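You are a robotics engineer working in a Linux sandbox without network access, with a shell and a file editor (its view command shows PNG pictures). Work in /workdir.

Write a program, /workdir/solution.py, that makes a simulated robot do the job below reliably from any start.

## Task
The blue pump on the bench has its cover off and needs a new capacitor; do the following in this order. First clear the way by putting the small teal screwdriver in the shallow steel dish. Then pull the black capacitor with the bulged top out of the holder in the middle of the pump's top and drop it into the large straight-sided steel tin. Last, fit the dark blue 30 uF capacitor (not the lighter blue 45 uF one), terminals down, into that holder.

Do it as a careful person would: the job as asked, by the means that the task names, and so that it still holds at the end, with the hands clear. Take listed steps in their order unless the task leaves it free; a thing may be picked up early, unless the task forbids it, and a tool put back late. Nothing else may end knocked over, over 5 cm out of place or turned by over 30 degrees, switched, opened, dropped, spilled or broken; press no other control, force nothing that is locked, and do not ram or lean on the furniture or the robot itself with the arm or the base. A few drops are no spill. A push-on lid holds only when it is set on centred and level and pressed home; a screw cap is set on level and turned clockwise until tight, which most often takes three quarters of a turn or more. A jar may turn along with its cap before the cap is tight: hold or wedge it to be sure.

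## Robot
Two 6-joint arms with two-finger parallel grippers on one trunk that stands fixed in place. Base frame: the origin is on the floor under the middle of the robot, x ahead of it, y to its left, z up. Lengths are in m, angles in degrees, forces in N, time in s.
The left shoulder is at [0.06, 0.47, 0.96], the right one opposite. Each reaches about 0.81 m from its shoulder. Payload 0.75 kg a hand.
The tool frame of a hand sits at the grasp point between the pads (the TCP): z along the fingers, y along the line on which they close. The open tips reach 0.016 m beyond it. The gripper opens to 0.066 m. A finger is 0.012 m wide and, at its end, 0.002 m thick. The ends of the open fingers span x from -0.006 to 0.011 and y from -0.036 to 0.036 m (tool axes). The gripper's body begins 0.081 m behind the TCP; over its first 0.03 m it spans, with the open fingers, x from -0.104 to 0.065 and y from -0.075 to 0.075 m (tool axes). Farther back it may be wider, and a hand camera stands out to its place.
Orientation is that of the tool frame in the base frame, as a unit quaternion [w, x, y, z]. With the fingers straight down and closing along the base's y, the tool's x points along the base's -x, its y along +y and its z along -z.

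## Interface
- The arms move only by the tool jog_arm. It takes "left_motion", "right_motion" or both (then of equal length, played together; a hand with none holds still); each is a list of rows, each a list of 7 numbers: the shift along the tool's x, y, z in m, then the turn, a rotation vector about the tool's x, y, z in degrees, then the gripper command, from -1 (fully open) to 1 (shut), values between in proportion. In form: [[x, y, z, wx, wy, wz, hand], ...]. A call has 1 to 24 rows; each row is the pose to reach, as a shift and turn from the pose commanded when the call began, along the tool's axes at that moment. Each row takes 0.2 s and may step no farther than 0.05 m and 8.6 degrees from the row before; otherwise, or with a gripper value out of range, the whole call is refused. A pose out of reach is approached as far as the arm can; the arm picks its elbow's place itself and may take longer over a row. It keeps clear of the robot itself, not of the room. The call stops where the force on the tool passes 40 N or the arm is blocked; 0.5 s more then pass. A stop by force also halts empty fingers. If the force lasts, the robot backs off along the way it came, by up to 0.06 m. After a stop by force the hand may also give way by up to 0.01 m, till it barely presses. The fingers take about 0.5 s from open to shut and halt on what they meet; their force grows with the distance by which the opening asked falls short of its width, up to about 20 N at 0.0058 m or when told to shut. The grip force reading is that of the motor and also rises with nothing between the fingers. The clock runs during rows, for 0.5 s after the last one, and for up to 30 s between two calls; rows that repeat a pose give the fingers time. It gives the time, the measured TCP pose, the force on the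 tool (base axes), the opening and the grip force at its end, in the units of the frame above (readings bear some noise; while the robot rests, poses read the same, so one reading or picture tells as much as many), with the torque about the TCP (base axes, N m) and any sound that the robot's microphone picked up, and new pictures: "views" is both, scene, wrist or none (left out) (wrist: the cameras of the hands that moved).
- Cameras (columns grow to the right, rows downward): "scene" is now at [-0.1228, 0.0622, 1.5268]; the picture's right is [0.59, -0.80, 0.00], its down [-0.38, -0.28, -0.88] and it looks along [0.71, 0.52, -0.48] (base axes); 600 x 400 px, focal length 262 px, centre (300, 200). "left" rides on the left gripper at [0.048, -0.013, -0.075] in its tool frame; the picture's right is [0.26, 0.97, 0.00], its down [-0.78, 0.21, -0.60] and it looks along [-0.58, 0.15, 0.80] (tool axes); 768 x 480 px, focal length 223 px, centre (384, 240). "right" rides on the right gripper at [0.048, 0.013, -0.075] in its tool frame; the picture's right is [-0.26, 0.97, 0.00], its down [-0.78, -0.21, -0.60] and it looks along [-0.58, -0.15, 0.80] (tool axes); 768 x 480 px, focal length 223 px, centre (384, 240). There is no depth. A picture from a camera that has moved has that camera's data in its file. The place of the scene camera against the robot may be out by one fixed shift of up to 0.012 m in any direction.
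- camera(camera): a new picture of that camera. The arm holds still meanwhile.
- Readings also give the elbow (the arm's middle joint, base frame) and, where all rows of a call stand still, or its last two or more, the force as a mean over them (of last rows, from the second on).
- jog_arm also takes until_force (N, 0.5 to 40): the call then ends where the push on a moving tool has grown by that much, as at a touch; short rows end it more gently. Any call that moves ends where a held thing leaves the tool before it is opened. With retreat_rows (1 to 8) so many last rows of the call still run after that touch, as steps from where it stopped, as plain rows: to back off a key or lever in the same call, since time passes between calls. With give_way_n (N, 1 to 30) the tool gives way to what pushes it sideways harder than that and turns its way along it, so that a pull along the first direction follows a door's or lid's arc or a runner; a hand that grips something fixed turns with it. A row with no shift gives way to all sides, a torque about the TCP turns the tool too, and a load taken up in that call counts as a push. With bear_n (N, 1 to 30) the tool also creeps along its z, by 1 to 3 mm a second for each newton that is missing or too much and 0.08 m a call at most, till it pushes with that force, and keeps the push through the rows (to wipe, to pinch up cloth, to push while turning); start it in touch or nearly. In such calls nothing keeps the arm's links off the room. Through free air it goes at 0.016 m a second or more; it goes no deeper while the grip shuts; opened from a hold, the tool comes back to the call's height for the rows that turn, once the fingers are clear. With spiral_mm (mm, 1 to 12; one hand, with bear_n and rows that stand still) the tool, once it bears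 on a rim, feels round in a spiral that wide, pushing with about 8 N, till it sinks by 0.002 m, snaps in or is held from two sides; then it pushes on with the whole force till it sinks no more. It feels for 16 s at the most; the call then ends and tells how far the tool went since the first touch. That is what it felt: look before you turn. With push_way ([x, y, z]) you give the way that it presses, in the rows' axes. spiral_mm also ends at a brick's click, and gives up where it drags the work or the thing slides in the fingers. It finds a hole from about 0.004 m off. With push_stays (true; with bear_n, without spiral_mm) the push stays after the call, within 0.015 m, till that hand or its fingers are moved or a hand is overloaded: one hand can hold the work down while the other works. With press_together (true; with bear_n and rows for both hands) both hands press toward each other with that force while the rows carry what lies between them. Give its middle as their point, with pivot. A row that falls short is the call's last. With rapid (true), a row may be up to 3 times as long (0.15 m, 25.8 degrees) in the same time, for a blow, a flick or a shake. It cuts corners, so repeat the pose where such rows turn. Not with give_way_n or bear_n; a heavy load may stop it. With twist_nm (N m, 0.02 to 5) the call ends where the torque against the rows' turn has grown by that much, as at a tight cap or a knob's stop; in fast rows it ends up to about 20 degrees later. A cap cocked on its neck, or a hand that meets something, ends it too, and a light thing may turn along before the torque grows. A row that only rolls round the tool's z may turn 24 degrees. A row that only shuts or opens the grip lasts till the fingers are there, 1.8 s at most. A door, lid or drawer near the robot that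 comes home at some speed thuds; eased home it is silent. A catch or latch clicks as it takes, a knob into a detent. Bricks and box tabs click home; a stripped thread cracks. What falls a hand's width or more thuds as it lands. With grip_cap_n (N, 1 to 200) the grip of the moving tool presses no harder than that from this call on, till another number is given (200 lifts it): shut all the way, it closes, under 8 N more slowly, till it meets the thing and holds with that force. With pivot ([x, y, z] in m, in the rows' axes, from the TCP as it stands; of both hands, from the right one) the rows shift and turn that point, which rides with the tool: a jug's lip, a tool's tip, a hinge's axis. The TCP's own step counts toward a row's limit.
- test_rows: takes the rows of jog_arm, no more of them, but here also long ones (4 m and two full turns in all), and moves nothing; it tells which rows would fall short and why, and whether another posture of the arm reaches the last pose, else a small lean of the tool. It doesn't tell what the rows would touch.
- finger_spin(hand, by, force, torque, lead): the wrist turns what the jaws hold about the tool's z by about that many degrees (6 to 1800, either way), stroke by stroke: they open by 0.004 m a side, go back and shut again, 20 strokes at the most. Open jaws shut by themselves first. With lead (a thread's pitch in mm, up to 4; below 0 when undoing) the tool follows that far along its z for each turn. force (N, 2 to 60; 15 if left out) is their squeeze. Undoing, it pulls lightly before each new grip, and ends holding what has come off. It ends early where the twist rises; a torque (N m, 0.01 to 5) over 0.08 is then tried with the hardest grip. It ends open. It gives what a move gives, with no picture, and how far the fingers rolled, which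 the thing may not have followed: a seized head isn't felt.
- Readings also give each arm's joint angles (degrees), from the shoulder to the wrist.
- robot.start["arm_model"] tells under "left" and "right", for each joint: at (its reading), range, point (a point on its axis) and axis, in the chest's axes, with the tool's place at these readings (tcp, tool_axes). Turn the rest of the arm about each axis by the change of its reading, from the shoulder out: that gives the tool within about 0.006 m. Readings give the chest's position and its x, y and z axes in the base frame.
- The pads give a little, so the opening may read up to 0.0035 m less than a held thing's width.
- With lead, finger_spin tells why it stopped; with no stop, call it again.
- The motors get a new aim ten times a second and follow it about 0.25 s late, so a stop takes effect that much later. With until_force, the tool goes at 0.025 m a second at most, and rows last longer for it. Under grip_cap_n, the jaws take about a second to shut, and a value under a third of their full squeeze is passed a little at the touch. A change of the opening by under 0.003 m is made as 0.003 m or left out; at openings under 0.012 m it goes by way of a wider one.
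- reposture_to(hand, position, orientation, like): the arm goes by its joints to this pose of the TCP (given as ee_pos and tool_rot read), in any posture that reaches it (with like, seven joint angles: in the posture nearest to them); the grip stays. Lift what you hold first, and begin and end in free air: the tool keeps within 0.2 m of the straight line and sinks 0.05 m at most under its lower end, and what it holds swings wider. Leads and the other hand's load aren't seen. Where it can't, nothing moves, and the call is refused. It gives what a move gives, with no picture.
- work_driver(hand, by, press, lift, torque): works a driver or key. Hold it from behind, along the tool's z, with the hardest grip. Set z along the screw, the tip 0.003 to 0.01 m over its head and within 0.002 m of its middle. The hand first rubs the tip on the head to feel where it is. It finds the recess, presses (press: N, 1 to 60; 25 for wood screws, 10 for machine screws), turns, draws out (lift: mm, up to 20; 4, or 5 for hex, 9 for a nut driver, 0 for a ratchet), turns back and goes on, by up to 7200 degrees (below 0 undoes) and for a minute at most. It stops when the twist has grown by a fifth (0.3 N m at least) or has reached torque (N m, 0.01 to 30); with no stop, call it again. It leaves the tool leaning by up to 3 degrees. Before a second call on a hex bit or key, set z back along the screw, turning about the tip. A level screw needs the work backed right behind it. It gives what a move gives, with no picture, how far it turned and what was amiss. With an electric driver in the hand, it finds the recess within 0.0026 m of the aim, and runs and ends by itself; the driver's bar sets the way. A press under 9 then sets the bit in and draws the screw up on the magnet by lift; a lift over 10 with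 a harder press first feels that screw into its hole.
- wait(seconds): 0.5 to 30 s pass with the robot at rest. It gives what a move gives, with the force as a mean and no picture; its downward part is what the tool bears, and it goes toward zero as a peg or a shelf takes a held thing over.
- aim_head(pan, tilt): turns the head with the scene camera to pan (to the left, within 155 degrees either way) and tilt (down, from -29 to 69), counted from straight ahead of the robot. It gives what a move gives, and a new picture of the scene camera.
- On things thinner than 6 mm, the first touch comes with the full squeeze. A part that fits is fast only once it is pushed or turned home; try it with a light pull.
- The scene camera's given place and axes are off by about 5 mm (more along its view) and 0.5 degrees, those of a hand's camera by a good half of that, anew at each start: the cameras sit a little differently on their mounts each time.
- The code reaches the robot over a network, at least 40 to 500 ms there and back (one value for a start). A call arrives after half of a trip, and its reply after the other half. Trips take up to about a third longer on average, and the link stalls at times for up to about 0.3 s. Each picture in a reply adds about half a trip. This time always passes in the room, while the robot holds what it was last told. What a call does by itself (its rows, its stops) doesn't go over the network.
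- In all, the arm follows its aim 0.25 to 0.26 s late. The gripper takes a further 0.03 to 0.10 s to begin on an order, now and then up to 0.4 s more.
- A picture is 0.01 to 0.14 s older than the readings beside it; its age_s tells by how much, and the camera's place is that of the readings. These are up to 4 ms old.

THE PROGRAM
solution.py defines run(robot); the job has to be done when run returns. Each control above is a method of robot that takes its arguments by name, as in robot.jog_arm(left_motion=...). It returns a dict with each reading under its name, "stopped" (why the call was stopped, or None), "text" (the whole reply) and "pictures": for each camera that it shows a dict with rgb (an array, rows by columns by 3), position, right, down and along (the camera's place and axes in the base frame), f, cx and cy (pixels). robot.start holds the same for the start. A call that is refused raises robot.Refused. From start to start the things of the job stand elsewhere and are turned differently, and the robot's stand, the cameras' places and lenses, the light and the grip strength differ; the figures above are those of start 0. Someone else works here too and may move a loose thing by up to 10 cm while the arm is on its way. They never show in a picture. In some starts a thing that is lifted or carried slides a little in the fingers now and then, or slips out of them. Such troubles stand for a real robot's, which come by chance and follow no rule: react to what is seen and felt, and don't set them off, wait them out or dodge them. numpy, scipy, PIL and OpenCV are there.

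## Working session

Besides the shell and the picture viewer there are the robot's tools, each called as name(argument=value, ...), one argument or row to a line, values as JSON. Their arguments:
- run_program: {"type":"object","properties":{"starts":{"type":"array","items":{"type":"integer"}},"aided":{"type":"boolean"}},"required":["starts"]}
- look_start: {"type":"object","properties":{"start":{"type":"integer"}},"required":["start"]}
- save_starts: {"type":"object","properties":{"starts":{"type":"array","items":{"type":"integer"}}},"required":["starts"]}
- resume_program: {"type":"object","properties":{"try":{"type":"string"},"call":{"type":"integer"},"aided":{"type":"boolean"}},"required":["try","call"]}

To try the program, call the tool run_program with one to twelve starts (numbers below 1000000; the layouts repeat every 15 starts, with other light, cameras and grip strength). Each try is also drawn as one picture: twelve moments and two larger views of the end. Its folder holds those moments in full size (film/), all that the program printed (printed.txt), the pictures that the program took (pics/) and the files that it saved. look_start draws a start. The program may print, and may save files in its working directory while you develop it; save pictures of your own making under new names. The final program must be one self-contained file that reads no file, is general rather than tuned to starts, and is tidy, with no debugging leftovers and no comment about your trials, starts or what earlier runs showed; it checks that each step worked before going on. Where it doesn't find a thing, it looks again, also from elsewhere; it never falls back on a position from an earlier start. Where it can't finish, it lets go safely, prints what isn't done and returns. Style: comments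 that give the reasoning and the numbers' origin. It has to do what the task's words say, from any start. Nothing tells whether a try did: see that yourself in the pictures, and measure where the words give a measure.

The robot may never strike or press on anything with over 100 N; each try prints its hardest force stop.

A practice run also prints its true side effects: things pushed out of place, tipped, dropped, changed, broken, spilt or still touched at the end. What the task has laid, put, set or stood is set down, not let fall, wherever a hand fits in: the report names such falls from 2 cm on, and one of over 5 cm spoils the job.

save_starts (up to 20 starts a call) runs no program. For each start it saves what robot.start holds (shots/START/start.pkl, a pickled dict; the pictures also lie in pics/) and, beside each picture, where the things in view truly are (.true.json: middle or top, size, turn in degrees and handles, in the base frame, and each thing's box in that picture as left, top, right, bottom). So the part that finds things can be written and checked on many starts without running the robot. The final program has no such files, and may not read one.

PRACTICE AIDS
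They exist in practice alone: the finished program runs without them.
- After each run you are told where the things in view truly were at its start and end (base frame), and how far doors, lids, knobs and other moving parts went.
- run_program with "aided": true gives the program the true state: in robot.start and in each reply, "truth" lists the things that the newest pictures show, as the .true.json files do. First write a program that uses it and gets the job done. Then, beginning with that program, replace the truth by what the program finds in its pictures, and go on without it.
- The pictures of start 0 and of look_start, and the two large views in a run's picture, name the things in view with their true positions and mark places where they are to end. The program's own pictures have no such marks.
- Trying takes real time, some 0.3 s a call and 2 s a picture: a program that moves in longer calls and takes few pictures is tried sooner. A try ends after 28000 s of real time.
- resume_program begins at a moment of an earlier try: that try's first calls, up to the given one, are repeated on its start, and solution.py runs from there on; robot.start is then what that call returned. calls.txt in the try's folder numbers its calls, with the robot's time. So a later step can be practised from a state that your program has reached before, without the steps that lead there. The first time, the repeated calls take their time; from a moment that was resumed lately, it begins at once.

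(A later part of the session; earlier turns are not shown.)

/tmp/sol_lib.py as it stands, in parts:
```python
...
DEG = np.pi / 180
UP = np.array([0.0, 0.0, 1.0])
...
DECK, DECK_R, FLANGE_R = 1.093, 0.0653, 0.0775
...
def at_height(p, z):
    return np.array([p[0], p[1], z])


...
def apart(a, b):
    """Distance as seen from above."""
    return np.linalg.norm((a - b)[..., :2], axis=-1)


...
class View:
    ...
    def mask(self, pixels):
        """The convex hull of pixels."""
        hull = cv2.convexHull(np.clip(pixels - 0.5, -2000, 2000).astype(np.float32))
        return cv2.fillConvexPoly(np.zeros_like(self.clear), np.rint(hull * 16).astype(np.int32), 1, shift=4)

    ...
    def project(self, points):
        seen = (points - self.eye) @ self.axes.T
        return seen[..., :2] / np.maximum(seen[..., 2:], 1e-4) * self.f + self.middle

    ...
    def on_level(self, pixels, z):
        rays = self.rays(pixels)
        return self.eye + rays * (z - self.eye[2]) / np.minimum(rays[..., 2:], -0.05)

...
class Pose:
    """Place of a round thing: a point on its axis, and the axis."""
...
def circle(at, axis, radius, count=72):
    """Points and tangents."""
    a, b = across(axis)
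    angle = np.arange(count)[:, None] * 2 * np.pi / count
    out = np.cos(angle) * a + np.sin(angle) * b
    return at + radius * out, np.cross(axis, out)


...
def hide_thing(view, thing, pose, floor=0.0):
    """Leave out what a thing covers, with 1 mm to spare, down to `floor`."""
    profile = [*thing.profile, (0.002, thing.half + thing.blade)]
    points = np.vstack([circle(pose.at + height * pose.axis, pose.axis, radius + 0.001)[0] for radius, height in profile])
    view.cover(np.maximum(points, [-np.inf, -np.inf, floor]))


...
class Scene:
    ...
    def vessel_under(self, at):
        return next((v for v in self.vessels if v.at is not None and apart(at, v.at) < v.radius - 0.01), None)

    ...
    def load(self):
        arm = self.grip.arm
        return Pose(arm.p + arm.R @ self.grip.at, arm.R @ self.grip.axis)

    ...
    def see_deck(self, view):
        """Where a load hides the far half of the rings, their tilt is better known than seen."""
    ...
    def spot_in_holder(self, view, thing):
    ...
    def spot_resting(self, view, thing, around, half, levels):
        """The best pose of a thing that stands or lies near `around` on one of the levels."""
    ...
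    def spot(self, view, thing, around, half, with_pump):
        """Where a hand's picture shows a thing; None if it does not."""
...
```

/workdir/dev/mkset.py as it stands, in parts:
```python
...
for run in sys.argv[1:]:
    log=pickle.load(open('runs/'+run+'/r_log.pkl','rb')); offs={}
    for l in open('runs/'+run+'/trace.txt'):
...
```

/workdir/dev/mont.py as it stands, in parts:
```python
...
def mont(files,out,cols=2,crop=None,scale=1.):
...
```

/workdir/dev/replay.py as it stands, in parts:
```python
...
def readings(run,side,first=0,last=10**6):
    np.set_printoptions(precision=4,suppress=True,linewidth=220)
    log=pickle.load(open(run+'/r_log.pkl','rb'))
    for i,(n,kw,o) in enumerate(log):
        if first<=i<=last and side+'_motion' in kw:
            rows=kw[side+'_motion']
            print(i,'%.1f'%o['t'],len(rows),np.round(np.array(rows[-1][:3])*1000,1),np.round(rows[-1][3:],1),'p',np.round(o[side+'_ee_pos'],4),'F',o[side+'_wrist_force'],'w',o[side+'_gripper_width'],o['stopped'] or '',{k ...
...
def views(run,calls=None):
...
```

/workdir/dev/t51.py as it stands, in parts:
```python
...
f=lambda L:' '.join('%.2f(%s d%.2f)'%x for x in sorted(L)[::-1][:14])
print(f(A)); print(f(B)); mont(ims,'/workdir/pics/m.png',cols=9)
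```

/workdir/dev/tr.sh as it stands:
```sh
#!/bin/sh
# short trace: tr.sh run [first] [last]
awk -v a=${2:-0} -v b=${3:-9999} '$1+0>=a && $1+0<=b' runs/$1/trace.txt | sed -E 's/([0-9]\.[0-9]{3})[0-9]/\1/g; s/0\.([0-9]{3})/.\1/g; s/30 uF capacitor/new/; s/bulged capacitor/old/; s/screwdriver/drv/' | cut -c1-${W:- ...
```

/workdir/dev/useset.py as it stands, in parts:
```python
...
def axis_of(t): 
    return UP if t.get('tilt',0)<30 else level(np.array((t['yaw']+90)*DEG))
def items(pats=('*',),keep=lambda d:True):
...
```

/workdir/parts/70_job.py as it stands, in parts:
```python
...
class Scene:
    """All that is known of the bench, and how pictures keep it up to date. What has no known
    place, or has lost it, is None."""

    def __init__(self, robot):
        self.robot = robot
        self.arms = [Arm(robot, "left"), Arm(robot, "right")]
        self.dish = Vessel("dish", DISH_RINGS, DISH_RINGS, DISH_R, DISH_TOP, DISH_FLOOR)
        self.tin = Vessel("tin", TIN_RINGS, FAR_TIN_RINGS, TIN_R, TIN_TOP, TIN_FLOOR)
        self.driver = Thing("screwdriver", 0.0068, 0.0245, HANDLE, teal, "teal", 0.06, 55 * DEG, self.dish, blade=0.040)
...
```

```bash
cd /workdir && python3 - <<'E'
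from dev.ed import sub
sub('40',"off = np.max([0.02 - tone, tone - 0.045, 2 * green - 0.064], 0).clip(0) + 0.008 * glare","off = np.max([0.02 - tone, tone - 0.045, 2 * green - 0.064, -1.3 * green - 0.018], 0).clip(0) + 0.008 * glare")
sub('70','''        if with_pump:
            pose = (not thing.blade and self.spot_in_holder(view, thing)) or self.spot_resting(view, thing, around, half, [DECK])
            if pose:
                return pose
''','''        if with_pump:
            top = copy(view)
            if thing is self.old:
                # The flange is as black as it is.
                flange = [circle(self.deck - depth * UP, UP, FLANGE_R + 0.003)[0] for depth in (0, 0.012)]
                top.cover(np.vstack(flange), circle(self.deck, UP, DECK_R - 0.002)[0])
            pose = (not thing.blade and self.spot_in_holder(view, thing)) or self.spot_resting(top, thing, around, half, [DECK])
            if pose:
                return pose
''')
sub('40','''    def cover(self, points):
        """Leave out all that lies behind the hull of points."""
        points = points[(points - self.eye) @ self.axes[2] > 0.01]
        if len(points):
            self.clear = self.clear & (1 - self.mask(self.project(points)))
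''','''    def behind(self, points):
        """The mask of all that lies behind the hull of points."""
        points = points[(points - self.eye) @ self.axes[2] > 0.01]
        return self.mask(self.project(points)) if len(points) else np.zeros_like(self.clear)

    def cover(self, points, hole=np.zeros((0, 3))):
        """Leave that out, save for what shows through the hole."""
        self.clear = self.clear & (1 - self.behind(points) | self.behind(hole))
''')
E
cat > dev/t61.py <<'E'
"""old cap on the deck: true and false scores"""
from dev.useset import *
R=[]
for job,v,d in items(sys.argv[1:] or ('*',),keep=lambda d:d['o'][d['side']+'_gripper_width']>.05):
    if v.eye[2]<DECK+.05 or apart(v.eye,job.deck)>.35: continue
    t=d['T'][OLD]; c=np.array(t['centre']); N=[]; job.note=lambda *a:N.append(a)
    if c[2]>1 and apart(c,job.deck)<.008 and t.get('tilt',0)<10: continue
    try: job.see_deck(v)
    except Trouble: 
        if c[2]>1: print(v.tag,'no deck')
        continue
    job.learn=lambda view,pose,h,n:view.on_level(view.project(pose.at),h)
    sr=job.spot_resting; job.spot_resting=lambda view,th,a,h,lv: sr(view,th,a,h,lv) if lv==[DECK] else None
    job.spot_in_vessel=lambda *a:None
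    for prior in (None,Pose(c+.003,axis_of(t)))[:1+(c[2]>1)]:
        job.old.pose=prior; N.clear()
        p=job.spot(v,job.old,job.deck,.14,True); P=[a[2] for a in N if len(a)==3 and isinstance(a[2],Pose)]; f=P[-1].fit if P else 0
        if c[2]>1: print(v.tag,'TRUE d%.2f'%np.linalg.norm(c-v.eye),'tilt',t.get('tilt'),'f%.2f'%f,p and ('%dmm %ddeg'%(apart(p.at-job.deck,c-at_height(d['T0'],DECK) if 'T0' in d else c-job.deck)*1e3,np.arccos(min(abs(p.axis@axis_of(t)),1))/DEG)))
        else: R.append((round(f,2),v.tag,'%.2f'%np.linalg.norm(job.deck-v.eye),p is not None))
print(len(R),sorted(R)[::-1][:12])
E
time python3 -m dev.t61
```

```text
28/9:44 TRUE d0.27 tilt 0 f0.87 15mm 0deg
28/9:44 TRUE d0.27 tilt 0 f0.87 15mm 0deg
28/9:46 TRUE d0.23 tilt 0 f0.82 18mm 0deg
28/9:46 TRUE d0.23 tilt 0 f0.82 18mm 0deg
28/9:48 TRUE d0.17 tilt 0 f0.78 17mm 0deg
28/9:48 TRUE d0.17 tilt 0 f0.78 17mm 0deg
28/9:50 TRUE d0.13 tilt 0 f0.81 16mm 0deg
28/9:50 TRUE d0.13 tilt 0 f0.81 16mm 0deg
28/9:59 TRUE d0.33 tilt 90 f0.63 14mm 0deg
28/9:59 TRUE d0.33 tilt 90 f0.68 13mm 0deg
28/9:61 TRUE d0.21 tilt 90 f0.63 12mm 3deg
28/9:61 TRUE d0.21 tilt 90 f0.63 12mm 3deg
28/9:71 no deck
28/9:76 TRUE d0.23 tilt 90 f0.71 17mm 1deg
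28/9:76 TRUE d0.23 tilt 90 f0.71 17mm 1deg
28/9:81 TRUE d0.24 tilt 90 f0.75 18mm 4deg
28/9:81 TRUE d0.24 tilt 90 f0.75 18mm 4deg
28/9:101 no deck
28/9:103 no deck
28/9:105 TRUE d0.31 tilt 90 f0.00 None
28/9:105 TRUE d0.31 tilt 90 f0.00 None
28/9:123 TRUE d0.21 tilt 90 f0.68 15mm 2deg
28/9:123 TRUE d0.21 tilt 90 f0.68 15mm 2deg
28/9:382 TRUE d0.22 tilt 90 f0.68 8mm 1deg
28/9:382 TRUE d0.22 tilt 90 f0.68 8mm 1deg
28/9:387 TRUE d0.20 tilt 90 f0.76 19mm 1deg
28/9:387 TRUE d0.20 tilt 90 f0.76 19mm 1deg
55 [(np.float64(0.44), '25/10:92', '0.25', False), (np.float64(0.44), '25/10:59', '0.26', False), (np.float64(0.42), '27/6:62', '0.25', False), (np.float64(0.41), '28/8:237', '0.23', False), (np.float64(0.4), '26/10:118', '0.23', False), (np.float64(0.4), '25/7:58', '0.26', False), (np.float64(0.4), '25/10:64', '0.25', False), (np.float64(0.39), '25/6:55', '0.26', False), (np.float64(0.39), '25/13:80', '0.25', False), (np.float64(0.38), '26/6:75', '0.25', False), (np.float64(0.38), '26/0:58', '0.25', False), (np.float64(0.38), '25/10:119', '0.25', False)]
real	0m49.675s
user	0m49.283s
sys	0m0.748s
```

```bash
cd /workdir && python3 - <<'E'
from dev.ed import sub
sub('70',"for thing in filter(self.in_holder, self.things):\n                hide_thing(view, thing, Pose(deck.at + thing.pose.at - self.deck, UP), deck.at[2])","for thing in filter(self.on_pump, self.things):\n                hide_thing(view, thing, Pose(deck.at + thing.pose.at - self.deck, thing.pose.axis), deck.at[2])")
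E
time python3 -m dev.t50 > /tmp/t50.txt; grep -c . /tmp/t50.txt; grep -v "tin" /tmp/t50.txt | cut -c1-110
```

```text
140
25/10:64 d0.55   | ok 19mm 2deg f0.72 | 
25/10:67 d0.25   | ok 17mm 90deg f0.73 | 
25/10:69 d0.21   | ok 8mm 0deg f0.62 | 
25/10:131 d0.27   | none f0.25 share 0.03 | 
25/13:80 d0.55 dish  | FALSE 33mm 50deg f0.44 | 
25/13:86 d0.27 dish vis | ok 3mm 1deg f0.42 | ok 20mm 0deg f0.45
25/7:63 d0.23  vis | ok 18mm 0deg f0.87 | ok 18mm 1deg f0.87
25/7:65 d0.17  vis | ok 19mm 0deg f0.81 | ok 19mm 0deg f0.81
25/7:67 d0.13  vis | ok 16mm 0deg f0.73 | ok 16mm 0deg f0.73
26/0:54 d0.57   | ok 5mm 0deg f0.70 | 
26/0:58 d0.53   | ok 26mm 90deg f0.79 | 
26/0:68 d0.54   | ok 20mm 0deg f0.77 | 
26/0:71 d0.28  vis | ok 2mm 1deg f0.81 | ok 2mm 1deg f0.83
26/0:120 d0.29  vis | ok 6mm 1deg f0.90 share 0.00 | ok 6mm 1deg f0.90 share 0.00
26/0:141 d0.45   | ok 4mm 1deg f0.87 | 
26/0:143 d0.40  vis | ok 5mm 0deg f0.81 | ok 3mm 0deg f0.81
26/0:148 d0.22  vis | ok 5mm 1deg f0.82 | ok 5mm 0deg f0.83
26/0:219 d0.49   | FALSE 33mm 1deg f0.92 | 
26/1:53 d0.26  vis | ok 5mm 0deg f0.64 | ok 5mm 0deg f0.65
26/1:59 d0.50   | ok 6mm 0deg f0.94 | 
26/1:64 d0.24  vis | ok 4mm 0deg f0.68 | ok 4mm 0deg f0.69
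26/1:81 d0.24  vis | ok 3mm 0deg f0.73 | ok 3mm 0deg f0.73
26/1:98 d0.52   | ok 11mm 0deg f0.83 | 
26/1:103 d0.49   | ok 6mm 0deg f0.93 | 
26/1:106 d0.23  vis | ok 5mm 0deg f0.87 | ok 5mm 0deg f0.87
26/1:114 d0.41  vis | ok 11mm 0deg f0.93 share 0.00 | ok 11mm 0deg f0.93 share 0.00
26/1:119 d0.18  vis | ok 5mm 0deg f0.74 | ok 5mm 0deg f0.74
26/1:154 d0.19  vis | ok 5mm 0deg f0.89 | ok 5mm 0deg f0.89
26/1:197 d0.36  vis | ok 24mm 0deg f0.66 | ok 6mm 0deg f0.69
26/1:199 d0.42  vis | ok 3mm 0deg f0.68 | ok 3mm 0deg f0.68
26/1:203 d0.48   | ok 5mm 0deg f0.96 | 
26/1:316 d0.23  vis | none f0.45 | ok 12mm 0deg f0.65
26/1:320 d0.11  vis | ok 18mm 0deg f0.69 | ok 19mm 0deg f0.69
26/1:353 d0.40  vis | ok 12mm 0deg f0.89 | ok 12mm 0deg f0.89
26/1:355 d0.37  vis | ok 10mm 0deg f0.85 | ok 10mm 0deg f0.85
26/1:395 d0.25   | ok 22mm 90deg f0.62 | 
26/1:400 d0.28  vis | ok 9mm 6deg f0.79 | ok 9mm 6deg f0.79
26/1:442 d0.51   | ok 5mm 0deg f0.70 | 
26/10:57 d0.32  vis | ok 6mm 1deg f0.90 share 0.00 | ok 6mm 1deg f0.90 share 0.00
26/10:60 d0.23  vis | ok 10mm 0deg f0.72 | ok 10mm 0deg f0.69
26/10:62 d0.16  vis | ok 11mm 0deg f0.84 | ok 11mm 0deg f0.83
26/10:64 d0.12  vis | ok 11mm 1deg f0.77 | ok 10mm 1deg f0.77
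26/12:85 d0.26 dish vis | ok 2mm 2deg f0.54 share 0.00 | ok 2mm 3deg f0.54 share 0.00
26/12:90 d0.25 dish vis | none f0.43 | none f0.38
26/12:107 d0.28 dish  | ok 14mm 72deg f0.49 share 0.02 | 
26/12:114 d0.25 dish vis | ok 5mm 5deg f0.47 share 0.00 | ok 5mm 5deg f0.47 share 0.00
26/12:150 d0.56 dish  | ok 16mm 3deg f0.53 | 
26/3:82 d0.30  vis | ok 9mm 0deg f0.91 share 0.00 | ok 9mm 0deg f0.91 share 0.00
26/3:85 d0.22  vis | ok 8mm 2deg f0.86 | ok 8mm 1deg f0.86
26/3:89 d0.17  vis | ok 6mm 1deg f0.72 | ok 13mm 1deg f0.76
26/3:91 d0.13  vis | ok 7mm 0deg f0.61 | ok 7mm 0deg f0.60
26/6:58 d0.26 dish vis | ok 5mm 1deg f0.80 share 0.00 | ok 5mm 1deg f0.80 share 0.00
26/6:61 d0.23 dish vis | ok 6mm 2deg f0.74 | ok 6mm 2deg f0.74
26/6:64 d0.16 dish vis | ok 5mm 1deg f0.68 | ok 5mm 1deg f0.68
26/6:66 d0.13 dish vis | ok 6mm 1deg f0.54 | ok 6mm 1deg f0.54
26/6:75 d0.57 dish  | ok 4mm 0deg f0.61 | 
26/6:85 d0.56 dish  | ok 16mm 1deg f0.54 | 
26/6:88 d0.26 dish vis | ok 4mm 0deg f0.79 share 0.00 | ok 4mm 0deg f0.79 share 0.00
26/6:95 d0.30 dish  | FALSE 37mm 40deg f0.50 share 0.00 | 
26/6:101 d0.22 dish vis | none f0.40 | ok 4mm 0deg f0.54
27/0:94 d0.57   | ok 8mm 0deg f0.77 | 
27/0:98 d0.22  vis | ok 11mm 0deg f0.84 | ok 11mm 0deg f0.83
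27/0:100 d0.15  vis | ok 9mm 0deg f0.74 | ok 9mm 0deg f0.75
27/0:103 d0.23  vis | ok 9mm 1deg f0.76 | ok 9mm 1deg f0.76
27/0:114 d0.12  vis | ok 9mm 0deg f0.74 | ok 10mm 0deg f0.76
27/0:125 d0.23  vis | ok 10mm 0deg f0.82 | ok 11mm 0deg f0.81
27/0:128 d0.15  vis | ok 7mm 2deg f0.77 | ok 7mm 2deg f0.77
27/1:52 d0.26  vis | ok 3mm 0deg f0.63 | ok 3mm 0deg f0.63
27/1:59 d0.24  vis | ok 0mm 0deg f0.64 | ok 0mm 0deg f0.65
27/1:61 d0.17  vis | ok 2mm 0deg f0.64 | ok 2mm 0deg f0.64
27/1:63 d0.14  vis | ok 3mm 0deg f0.67 | ok 3mm 0deg f0.67
27/12:70 d0.26 dish vis | ok 8mm 2deg f0.57 share 0.00 | ok 7mm 1deg f0.66 share 0.00
27/12:74 d0.22 dish vis | ok 27mm 90deg f0.54 | ok 3mm 2deg f0.57
27/12:77 d0.15 dish vis | ok 2mm 2deg f0.71 | ok 2mm 2deg f0.71
27/12:80 d0.11 dish vis | ok 8mm 2deg f0.62 | ok 3mm 2deg f0.69
27/12:83 d0.22 dish vis | ok 9mm 3deg f0.73 share 0.00 | ok 9mm 3deg f0.73 share 0.00
27/12:92 d0.14 dish vis | ok 4mm 3deg f0.57 | ok 5mm 2deg f0.59
27/12:94 d0.11 dish vis | ok 6mm 3deg f0.58 | ok 6mm 3deg f0.58
27/12:97 d0.22 dish vis | ok 2mm 3deg f0.63 | ok 2mm 2deg f0.64
27/3:73 d0.32  vis | ok 4mm 0deg f0.91 | ok 4mm 0deg f0.91
27/3:75 d0.22  vis | ok 3mm 0deg f0.80 | ok 4mm 0deg f0.80
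27/3:78 d0.16  vis | ok 5mm 0deg f0.72 | ok 5mm 1deg f0.74
27/3:96 d0.30  vis | ok 10mm 0deg f0.78 share 0.00 | ok 10mm 0deg f0.79 share 0.00
27/3:118 d0.34  vis | ok 3mm 3deg f0.77 share 0.00 | ok 3mm 0deg f0.82 share 0.00
27/3:123 d0.34  vis | none f0.30 | ok 13mm 0deg f0.62
27/3:140 d0.49   | ok 5mm 0deg f0.79 | 
27/3:151 d0.23  vis | ok 5mm 2deg f0.78 | ok 5mm 0deg f0.78
27/3:205 d0.38  vis | ok 9mm 2deg f0.91 share 0.00 | ok 9mm 1deg f0.92 share 0.00
27/3:211 d0.20  vis | ok 22mm 90deg f0.64 | ok 6mm 2deg f0.78
27/3:263 d0.40  vis | ok 7mm 2deg f0.82 share 0.00 | ok 7mm 2deg f0.82 share 0.00
27/3:265 d0.33  vis | ok 17mm 2deg f0.90 | ok 12mm 2deg f0.94
27/3:321 d0.55   | FALSE 255mm 23deg f0.65 | 
27/3:332 d0.22  vis | ok 7mm 2deg f0.80 | ok 7mm 0deg f0.81
27/3:336 d0.15  vis | ok 10mm 1deg f0.81 | ok 9mm 1deg f0.79
27/3:338 d0.14  vis | ok 10mm 4deg f0.67 | ok 8mm 1deg f0.80
27/6:56 d0.37  vis | none f0.24 | none f0.00
27/6:75 d0.39  vis | none f0.40 share 0.00 | none f0.00 share 0.00
27/6:77 d0.39  vis | none  | none f0.00
0.7280867986881363 2.493335767000019
real	3m2.054s
user	4m21.354s
sys	0m0.599s
```

```bash
cd /workdir && python3 - <<'E'
from dev.ed import sub
sub('70','''        if pose is None:
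            return None
        # The black one stands out less from steel, and from very near, where it mirrors the wood.
        faint = thing is self.old and (self.vessel_under(pose.at) or np.linalg.norm(pose.at - view.eye) < 0.2)
        if pose.fit < (0.42 if faint else 0.6):
            return None
''','''        # The black one mirrors what is round it, and so stands out less, least of all from steel.
        if pose is None or pose.fit < (0.6 if thing is not self.old else 0.42 if self.vessel_under(pose.at) else 0.55):
            return None
''')
E
W=175 dev/tr.sh 028_start5 66 300 | grep -vE "^[0-9]* (deck|new \(|dish|tin)" | head -90
```

```text
69 trouble the new has slid in the fingers
70 plan 1.83 1.46 0.37 left 44.00 0.00  True [.320 .850 1.049] 0.00 78.00
72 new 27 (0.94 [.515 .666 .822] [-.009 -.004 .999])
72 plan 1.77 1.42 0.35 left 44.00 0.00  True [.320 .850 1.049] 0.00 78.00
75 new 27 (0.92 [.515 .665 .820] [-.003 -.003 1.000])
77 new 22 (0.85 [.515 .665 .820] [-.005 -.001 1.000])
82 load 0.91 [-.017 .003 .027] [.657 -.043 -.752]
82 slid 2.00
82 plan 0.68 None 0.68 left 48.84 0.00  True [.320 .850 1.049] 0.00 86.84
83 trouble the left arm was stopped in row 5 (left hand): the held thing left the tool; the commanded pose is now the measured one
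90 new 0 None
94 holder new 0.02 [.000 .001 .042] [.001 .001 1.000]
94 new 0 None
94 new 0 None
99 holder new 0.03 [-.009 -.006 -.003] [-.001 -.000 1.000]
99 new 0 None
99 new 0 None
104 holder new 0.03 [.002 .006 .042] [-.000 .001 1.000]
104 new 0 None
104 new 27 (0.77 [.579 .576 .819] [-.029 -.044 .998])
104 plan 3.45 2.99 0.47 left 48.00 0.00  True [.318 .848 1.049] 0.00 72.00
108 new 3 (0.78 [.583 .569 .801] [-.701 .712 .008])
108 plan inf 5.79 2.23 left -44.00 1.20 tight False [.218 .686 .780] 0.00 -45.00
111 new 16 (0.87 [.576 .572 .797] [.701 -.712 -.000])
111 trouble the new has moved
112 plan 7.64 6.73 0.91 left 28.00 0.00  True [.318 .848 1.049] 0.00 -12.00
117 new 15 (0.84 [.581 .569 .808] [-.700 .712 -.045])
117 plan 9.84 7.33 2.51 left 16.00 1.20 tight True [.318 .848 1.049] 0.00 84.00
122 new 11 (0.64 [.581 .574 .803] [-.709 .704 .004])
125 new 10 (0.69 [.575 .579 .802] [.706 -.707 .003])
132 trouble the fingers have missed the new
134 plan inf 5.02 2.10 left -40.00 1.20 tight False [.218 .686 .780] 0.00 -45.00
138 new 4 (0.63 [.589 .623 .790] [-.417 .906 -.059])
138 plan inf 2.57 1.34 left 176.00 0.00  False [.158 .746 .780] 0.00 -0.00
142 new 10 (0.75 [.589 .621 .799] [-.472 .880 .039])
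142 trouble the new has moved
143 plan 3.32 2.70 0.63 left 28.00 0.00  True [.318 .848 1.049] 0.00 18.00
147 new 22 (0.74 [.585 .628 .807] [-.453 .890 -.032])
147 plan 9.82 2.41 1.24 left 176.00 0.00  False [.098 .806 .780] 0.00 135.00
151 new 13 (0.74 [.584 .630 .799] [.468 -.882 -.033])
151 trouble the new has moved
152 plan 3.77 2.94 0.83 left 28.00 0.00  True [.318 .848 1.049] 0.00 78.00
155 new 12 (0.69 [.582 .629 .804] [-.436 .899 -.023])
155 plan inf 2.58 1.26 left 172.00 0.00  False [.158 .746 .780] 0.00 -0.00
158 new 9 (0.75 [.587 .627 .800] [-.467 .883 .010])
160 new 6 (0.69 [.585 .629 .799] [.469 -.882 -.041])
160 trouble the new has moved
161 plan 3.50 2.86 0.64 left 28.00 0.00  True [.318 .848 1.049] 0.00 18.00
164 new 12 (0.80 [.582 .629 .803] [-.456 .889 -.028])
164 plan 8.44 6.63 1.82 left 20.00 0.00  True [.318 .848 1.049] 0.00 -6.00
174 new 22 (1.00 [.583 .634 .804] [-.460 .887 .027])
177 new 24 (0.98 [.580 .637 .801] [.459 -.888 -.016])
183 trouble the fingers have missed the new
185 plan 7.73 5.11 2.62 left 16.00 0.00  True [.318 .848 1.049] 0.00 18.00
187 new 24 (0.94 [.581 .633 .801] [-.303 .952 .014])
187 plan 7.18 5.29 1.89 left 20.00 0.00  True [.318 .848 1.049] 0.00 108.00
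190 new 22 (1.00 [.577 .639 .800] [.303 -.952 -.014])
192 new 20 (0.98 [.578 .638 .800] [.303 -.952 -.011])
200 load 0.39 [-.029 .003 .018] [.939 -.038 -.339]
200 slid 0.00
200 plan 2.17 None 2.17 left 20.00 0.00  True [.318 .848 1.049] 0.00 12.00
202 trouble the left arm was stopped: FAULT
208 new 3 (0.84 [.454 .629 .801] [-.399 .914 -.065])
208 plan 8.63 7.50 1.13 left 24.00 0.00  True [.318 .848 1.049] 0.00 108.00
212 new 22 (0.99 [.440 .643 .801] [.451 -.891 -.019])
212 plan 7.72 6.78 0.94 left 28.00 0.00  True [.318 .848 1.049] 0.00 18.00
216 new 17 (0.94 [.450 .645 .801] [.444 -.895 -.011])
218 new 20 (0.87 [.455 .648 .800] [.433 -.901 -.010])
223 trouble the left arm was stopped in row 3 (left hand): the held thing left the tool; the commanded pose is now the measured one
225 plan 7.04 5.92 1.11 left 24.00 0.00  True [.318 .848 1.049] 0.00 78.00
227 new 14 (0.80 [.466 .694 .802] [.324 .945 -.015])
227 plan 6.57 3.72 2.85 left 16.00 0.00  True [.318 .848 1.049] 0.00 -12.00
233 new 13 (0.79 [.472 .693 .799] [.365 .930 -.021])
233 trouble the new has moved
234 plan 3.67 2.26 1.41 left 24.00 0.00  True [.318 .848 1.049] 0.00 18.00
238 new 35 (1.00 [.474 .698 .800] [.360 .932 .016])
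238 plan 3.06 2.34 0.72 left 28.00 0.00  True [.318 .848 1.049] 0.00 78.00
240 new 24 (1.00 [.473 .697 .800] [.360 .932 .014])
242 new 21 (0.93 [.476 .703 .799] [-.363 -.931 -.013])
247 load 1.00 [-.026 .000 .016] [.888 .047 -.455]
247 slid 0.55
248 plan 1.07 None 1.07 left 27.16 0.00  True [.318 .848 1.049] 0.00 16.60
253 load 0.61 [-.033 .002 .020] [.872 .015 -.488]
253 plan 0.76 None 0.76 left 29.25 0.00  True [.318 .849 1.049] 0.00 71.52
259 load 0.75 [-.029 .002 .014] [.833 .009 -.552]
261 load 0.74 [-.028 .002 .014] [.831 .010 -.555]
261 foot [0.6 1.0 108.1] [0.0 0.1 -57.3]
261 trouble a pose is out of reach
262 trouble no way is found to move the new
262 trouble no way is found to move the new
```

```bash
cd /workdir && python3 - <<'E'
from dev.replay import *
run='runs/028_start5'
log=pickle.load(open(run+'/r_log.pkl','rb')); ims=[]
for v in views(run,[108,111,117,122,125,142,147,160,174,177,192,200,218,238,242,247,253,261]):
    t=[t for t in log[v.i][2]['truth'] if t['name']==CAP]
    a=log[v.i][2]['pictures']['left']['rgb']
    t=t[0]; c=np.array(t['centre']); b=t.get('box') or t.get('boxes')
    x,y=v.project(c).astype(int); x=np.clip(x,130,768-130); y=np.clip(y,130,350)
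    a=np.array(a[y-130:y+130,x-130:x+130]); cv2.putText(a,'%d y%s t%s'%(v.i,t['yaw'],t.get('tilt')),(2,14),0,.5,(0,255,0),2); ims.append(a)
    print(v.i,t['centre'],t['yaw'],t.get('tilt'))
mont(ims,'pics/m.png',cols=6)
print(t)
E
```

```text
108 [0.573, 0.562, 0.8] 44.0 90
111 [0.573, 0.562, 0.8] 44.0 90
117 [0.573, 0.562, 0.8] 44.0 90
122 [0.573, 0.562, 0.8] 44.0 90
125 [0.573, 0.562, 0.8] 44.0 90
142 [0.579, 0.617, 0.8] 27.0 90
147 [0.579, 0.617, 0.8] 27.0 90
160 [0.579, 0.617, 0.8] 27.0 90
174 [0.579, 0.617, 0.8] 27.0 90
177 [0.579, 0.617, 0.8] 27.0 90
192 [0.577, 0.619, 0.8] 17.0 90
200 [0.582, 0.628, 0.83] 7.0 90
218 [0.451, 0.631, 0.8] 25.0 90
238 [0.471, 0.687, 0.8] -22.0 90
242 [0.471, 0.687, 0.8] -22.0 90
247 [0.468, 0.688, 0.825] -24.0 90
253 [0.317, 0.836, 1.178] 108.0 8
261 [0.319, 0.841, 1.154] 161.0 1
{'name': 'new dark blue thirty microfarad capacitor', 'centre': [0.319, 0.841, 1.154], 'size': [0.04, 0.04, 0.085], 'yaw': 161.0, 'tilt': 1, 'foot_top_z': [1.111, 1.197]}
```

View /workdir/pics/m.png

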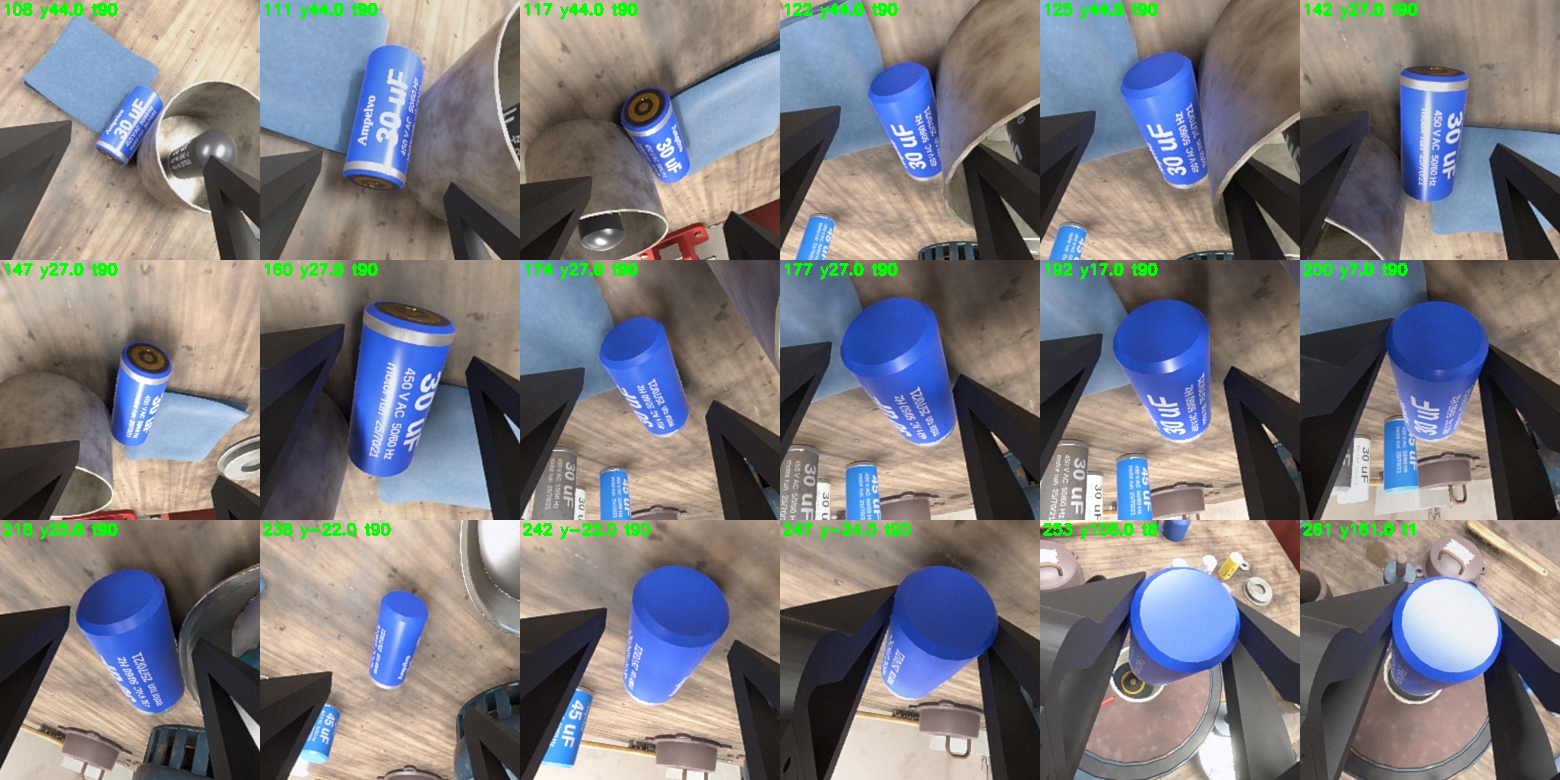

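```bash
cd /workdir && python3 - <<'E'
from dev.replay import *
for a,b in ((126,133),(178,184),(193,199),(219,223),(243,246)):
    readings('runs/028_start5','left',a,b); print()
E
W=175 dev/tr.sh 028_start8 60 300 | grep -vE "^[0-9]* (new \(|dish|tin)" | head -60
```

```text
126 325.1 4 [0. 0. 0.] [ 0.   0.   0.  -0.5] p [0.5908 0.5417 0.8498] F [10.9, -0.6, -3.8] w 0.0481  
127 326.3 2 [ 5.3  5.6 39.1] [-2.1 -0.6  0.4 -0.5] p [0.5909 0.5428 0.8329] F [3.5, -0.1, 5.3] w 0.0481  
128 327.2 1 [-0.   0.3  1.9] [-0.1 -0.1 -0.  -0.5] p [0.5904 0.5429 0.8308] F [4.2, 0.3, 6.0] w 0.0481  
129 328.6 3 [-0.8 -0.4 25.2] [-0.2 -0.1 -0.3 -0.5] p [0.5897 0.5478 0.8088] F [4.3, -2.0, 6.5] w 0.0483  
130 329.6 1 [-0.9  0.6  2.7] [-0.2 -0.   0.2 -0.5] p [0.5885 0.549  0.8045] F [5.0, -1.5, 5.0] w 0.0483  
131 330.6 1 [ 0.  -4.7 -2.1] [ 0.8  0.1 -0.2 -0.5] p [0.589  0.5501 0.802 ] F [-23.3, -3.3, 3.0] w 0.0481  
132 332.5 4 [0. 0. 0.] [0. 0. 0. 1.] p [0.5899 0.5507 0.8021] F [-20.7, -2.6, 2.3] w 0.0037  
133 334.5 4 [0. 0. 0.] [ 0.   0.   0.  -0.8] p [0.5903 0.5517 0.8023] F [-20.7, -0.6, 1.7] w 0.061  

178 640.3 1 [ 4.8  2.6 14.4] [-1.   0.1 -0.  -0.8] p [0.5902 0.6012 0.8041] F [10.8, 0.3, 9.4] w 0.0607  
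179 641.3 1 [2.7 1.7 2. ] [-0.6  0.6 -0.  -0.8] p [0.5893 0.6007 0.8039] F [-4.0, -0.9, 6.9] w 0.0612  
180 642.2 1 [-1.2 -4.3 -2.3] [ 1.1  0.1  0.2 -0.8] p [0.5896 0.6006 0.8041] F [-19.9, -3.0, 6.9] w 0.0607  
181 643.2 1 [ 0.9 -0.2  1.8] [-0.3 -0.6  0.6 -0.8] p [0.5905 0.6015 0.804 ] F [-13.1, -1.4, 8.7] w 0.0607  
182 644.2 1 [4.9 3.6 5.9] [-0.9  0.5  0.  -0.8] p [0.5906 0.6012 0.8036] F [21.0, 2.8, 12.9] w 0.0605  
183 645.9 4 [0. 0. 0.] [0. 0. 0. 1.] p [0.5906 0.6009 0.8024] F [18.7, 3.4, 12.6] w 0.0476  
184 647.7 4 [0. 0. 0.] [ 0.   0.   0.  -0.8] p [0.5897 0.6012 0.8033] F [14.2, 2.1, 14.9] w 0.0596  

193 718.2 1 [ 0.7 -0.5 10.7] [ 0.3  0.5 -0.6 -0.8] p [0.584  0.5972 0.8046] F [7.6, -0.7, 7.7] w 0.0607  
194 719.1 1 [-2.3 -1.  -1.7] [-0.1 -0.   0.  -0.8] p [0.5843 0.5974 0.8048] F [-22.8, -3.6, 5.0] w 0.0607  
195 720.1 1 [1.7 4.5 6.8] [-1.2  0.1  0.6 -0.8] p [0.5835 0.5981 0.804 ] F [21.2, 0.3, 10.5] w 0.061  
196 721.1 1 [ 1.2 -1.6  5.5] [ 0.1 -0.  -0.2 -0.8] p [0.5842 0.5984 0.8039] F [14.5, -1.2, 14.1] w 0.0605  
197 722.9 4 [0. 0. 0.] [0. 0. 0. 1.] p [0.5839 0.5995 0.8018] F [16.1, -0.2, 11.5] w 0.0414  
198 724.2 3 [-15.2   3.6 -48.7] [ 2.2 -0.3 -0.5  1. ] p [0.5779 0.5996 0.8134] F [-0.6, -0.2, -9.5] w 0.0414  
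199 725.4 2 [ -4.5  -0.1 -14.1] [ 2.  -1.1 -0.6  1. ] p [0.5835 0.6014 0.8318] F [27.7, 3.0, -4.9] w 0.0414  

219 818.5 2 [-1.1 -5.4 16.4] [-0.1 -0.3 -0.4 -0.8] p [0.461  0.6159 0.81  ] F [-14.7, -7.3, 21.5] w 0.0614  
220 819.5 1 [ 5.1 11.8  6.7] [-1.4  0.8 -0.  -0.8] p [0.4625 0.6171 0.8101] F [3.5, -4.8, 30.0] w 0.0612  
221 820.5 1 [3.5 6.3 4.5] [-1.1  0.7 -0.2 -0.8] p [0.4626 0.6173 0.8099] F [7.2, -4.9, 34.8] w 0.061  
222 822.3 4 [0. 0. 0.] [0. 0. 0. 1.] p [0.4617 0.6178 0.8098] F [4.1, -4.6, 34.6] w 0.0389  
223 824.0 3 [-20.3 -17.5 -38.3] [ 2.1 -0.4 -0.8  1. ] p [0.4537 0.6164 0.824 ] F [-0.5, -0.5, -2.9] w 0.0 stopped in row 3 (left hand): the held thing left the tool; the commanded pose is now the measured one 

243 971.9 1 [ 3.6  1.1 10.2] [-0.5  0.1 -0.2 -0.8] p [0.4582 0.6695 0.8044] F [-10.4, -4.3, 4.5] w 0.0607  
244 972.9 1 [7.7 6.  5.3] [-0.5  0.6  0.4 -0.8] p [0.456  0.6692 0.7996] F [2.9, 0.1, 4.8] w 0.0607  
245 974.6 4 [0. 0. 0.] [0. 0. 0. 1.] p [0.4548 0.6697 0.7984] F [0.2, 0.5, 3.8] w 0.038  
246 976.0 3 [-23.5  -6.5 -39.3] [ 1.7 -1.1 -0.8  1. ] p [0.4537 0.668  0.8236] F [-0.4, 0.1, -10.7] w 0.038  

60 new 25 (1.00 [.617 .695 .820] [-.000 .000 1.000])
66 load 0.92 [-.022 -.001 .020] [.808 -.005 -.588]
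66 slid -0.35
66 plan 0.46 None 0.46 left 36.02 0.00  True [.318 .845 1.049] 0.00 108.21
68 trouble the left arm was stopped: FAULT
72 new 18 (0.94 [.551 .788 .796] [-.199 .979 .004])
72 plan 2.76 2.13 0.63 left 28.00 0.00  True [.318 .845 1.049] 0.00 18.00
76 new 22 (0.98 [.550 .783 .804] [.192 -.980 -.029])
76 plan inf 1.42 0.85 left -40.00 0.00  False [.608 .593 .780] 0.00 90.00
81 new 13 (1.00 [.547 .780 .797] [-.199 .979 -.031])
83 new 10 (0.99 [.548 .780 .797] [-.199 .979 -.011])
89 load 0.89 [-.022 .000 -.016] [.761 -.032 .647]
89 slid 1.99
89 plan inf None 0.92 left -40.39 0.00  False [.608 .593 .780] 0.00 88.13
91 load 0.77 [-.022 .000 -.016] [.760 -.035 .648]
91 trouble the spot on the bench is not free
92 plan inf None 1.23 left -40.47 0.00  False [.638 .533 .780] 0.00 87.99
94 load 0.91 [-.023 .000 -.016] [.761 -.040 .646]
96 load 0.90 [-.016 .000 -.011] [-.749 .039 -.660]
103 new 17 (1.00 [.681 .528 .799] [-.022 .999 .017])
103 plan 3.79 3.11 0.68 left 28.00 0.00  True [.318 .845 1.049] 0.00 18.00
107 new 17 (0.77 [.689 .532 .802] [.009 -.999 -.014])
107 plan 5.15 4.54 0.61 left 28.00 0.00  True [.318 .845 1.049] 0.00 18.00
113 new 23 (0.89 [.686 .522 .803] [-.008 .999 .039])
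115 new 8 (0.90 [.685 .523 .801] [-.020 .998 .049])
120 trouble the fingers have missed the new
122 plan 5.13 3.89 1.24 left 24.00 0.00  True [.318 .845 1.049] 0.00 -12.00
125 new 20 (0.98 [.700 .516 .798] [-.275 .961 .014])
125 plan 4.29 3.62 0.67 left 28.00 0.00  True [.318 .845 1.049] 0.00 108.00
129 new 21 (0.94 [.702 .515 .799] [-.278 .960 .002])
131 new 16 (0.88 [.703 .514 .799] [-.279 .960 -.004])
137 load 0.75 [-.024 -.003 .020] [.843 .072 -.532]
137 slid 2.73
137 plan 0.65 None 0.65 left 32.25 0.00  True [.318 .845 1.049] 0.00 69.38
141 load 0.82 [-.024 -.004 .022] [.839 .063 -.539]
141 deck 0.84 [.316 .844 1.093] [-.000 .001 1.000] [-0.0 0.7 -1.5 -0.1 1.0 2.4]
141 plan 0.37 None 0.37 left 32.74 0.00  True [.317 .844 1.049] 0.00 69.67
143 load 0.77 [-.025 -.004 .021] [.837 .064 -.542]
143 deck 0.76 [.318 .844 1.092] [-.000 .000 1.000] [-0.1 0.7 -1.5 -0.2 0.9 2.2]
145 load 0.76 [-.024 -.004 .022] [.838 .063 -.540]
145 deck 0.74 [.318 .844 1.092] [.000 .000 1.000] [-0.1 0.7 -1.5 -0.2 0.9 2.2]
145 foot [0.2 0.3 15.5] [-0.3 -0.0 57.3]
147 load 0.75 [-.024 -.003 .021] [.837 .062 -.542]
147 deck 0.73 [.318 .844 1.093] [-.001 .000 1.000] [-0.1 0.7 -1.5 -0.2 0.9 2.2]
147 foot [0.1 -0.1 10.2] [-0.1 -0.1 57.3]
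148 load 0.76 [-.024 -.003 .021] [.837 .062 -.542]
148 deck 0.73 [.318 .844 1.092] [-.001 .000 1.000] [-0.1 0.7 -1.5 -0.2 0.9 2.2]
148 foot [0.1 -0.2 10.2] [-0.1 -0.1 57.3]
150 load 0.77 [-.024 -.004 .021] [.840 .060 -.538]
150 deck 0.66 [.318 .845 1.093] [-.000 .002 1.000] [-0.1 0.7 -1.5 -0.2 0.9 2.2]
150 foot [-1.3 -0.7 5.6] [0.3 0.2 57.3]
152 load 0.76 [-.024 -.003 .022] [.841 .056 -.537]
152 deck 0.71 [.318 .845 1.092] [-.002 .003 1.000] [-0.1 0.7 -1.5 -0.2 0.9 2.3]
152 foot [0.2 0.3 4.1] [-0.3 0.1 57.3]
154 load 0.76 [-.024 -.004 .022] [.841 .060 -.536]
154 deck 0.65 [.318 .845 1.092] [-.001 .002 1.000] [-0.1 0.7 -1.5 -0.2 0.9 2.3]
154 foot [-.597 .564 -1.294] [-0.1 -0.0 57.3]
156 load 0.76 [-.024 -.004 .021] [.842 .060 -.534]
156 deck 0.65 [.318 .845 1.092] [-.001 .001 1.000] [-0.1 0.7 -1.5 -0.1 0.9 2.3]
156 foot [.233 .193 -1.975] [-0.1 -0.5 57.3]
```

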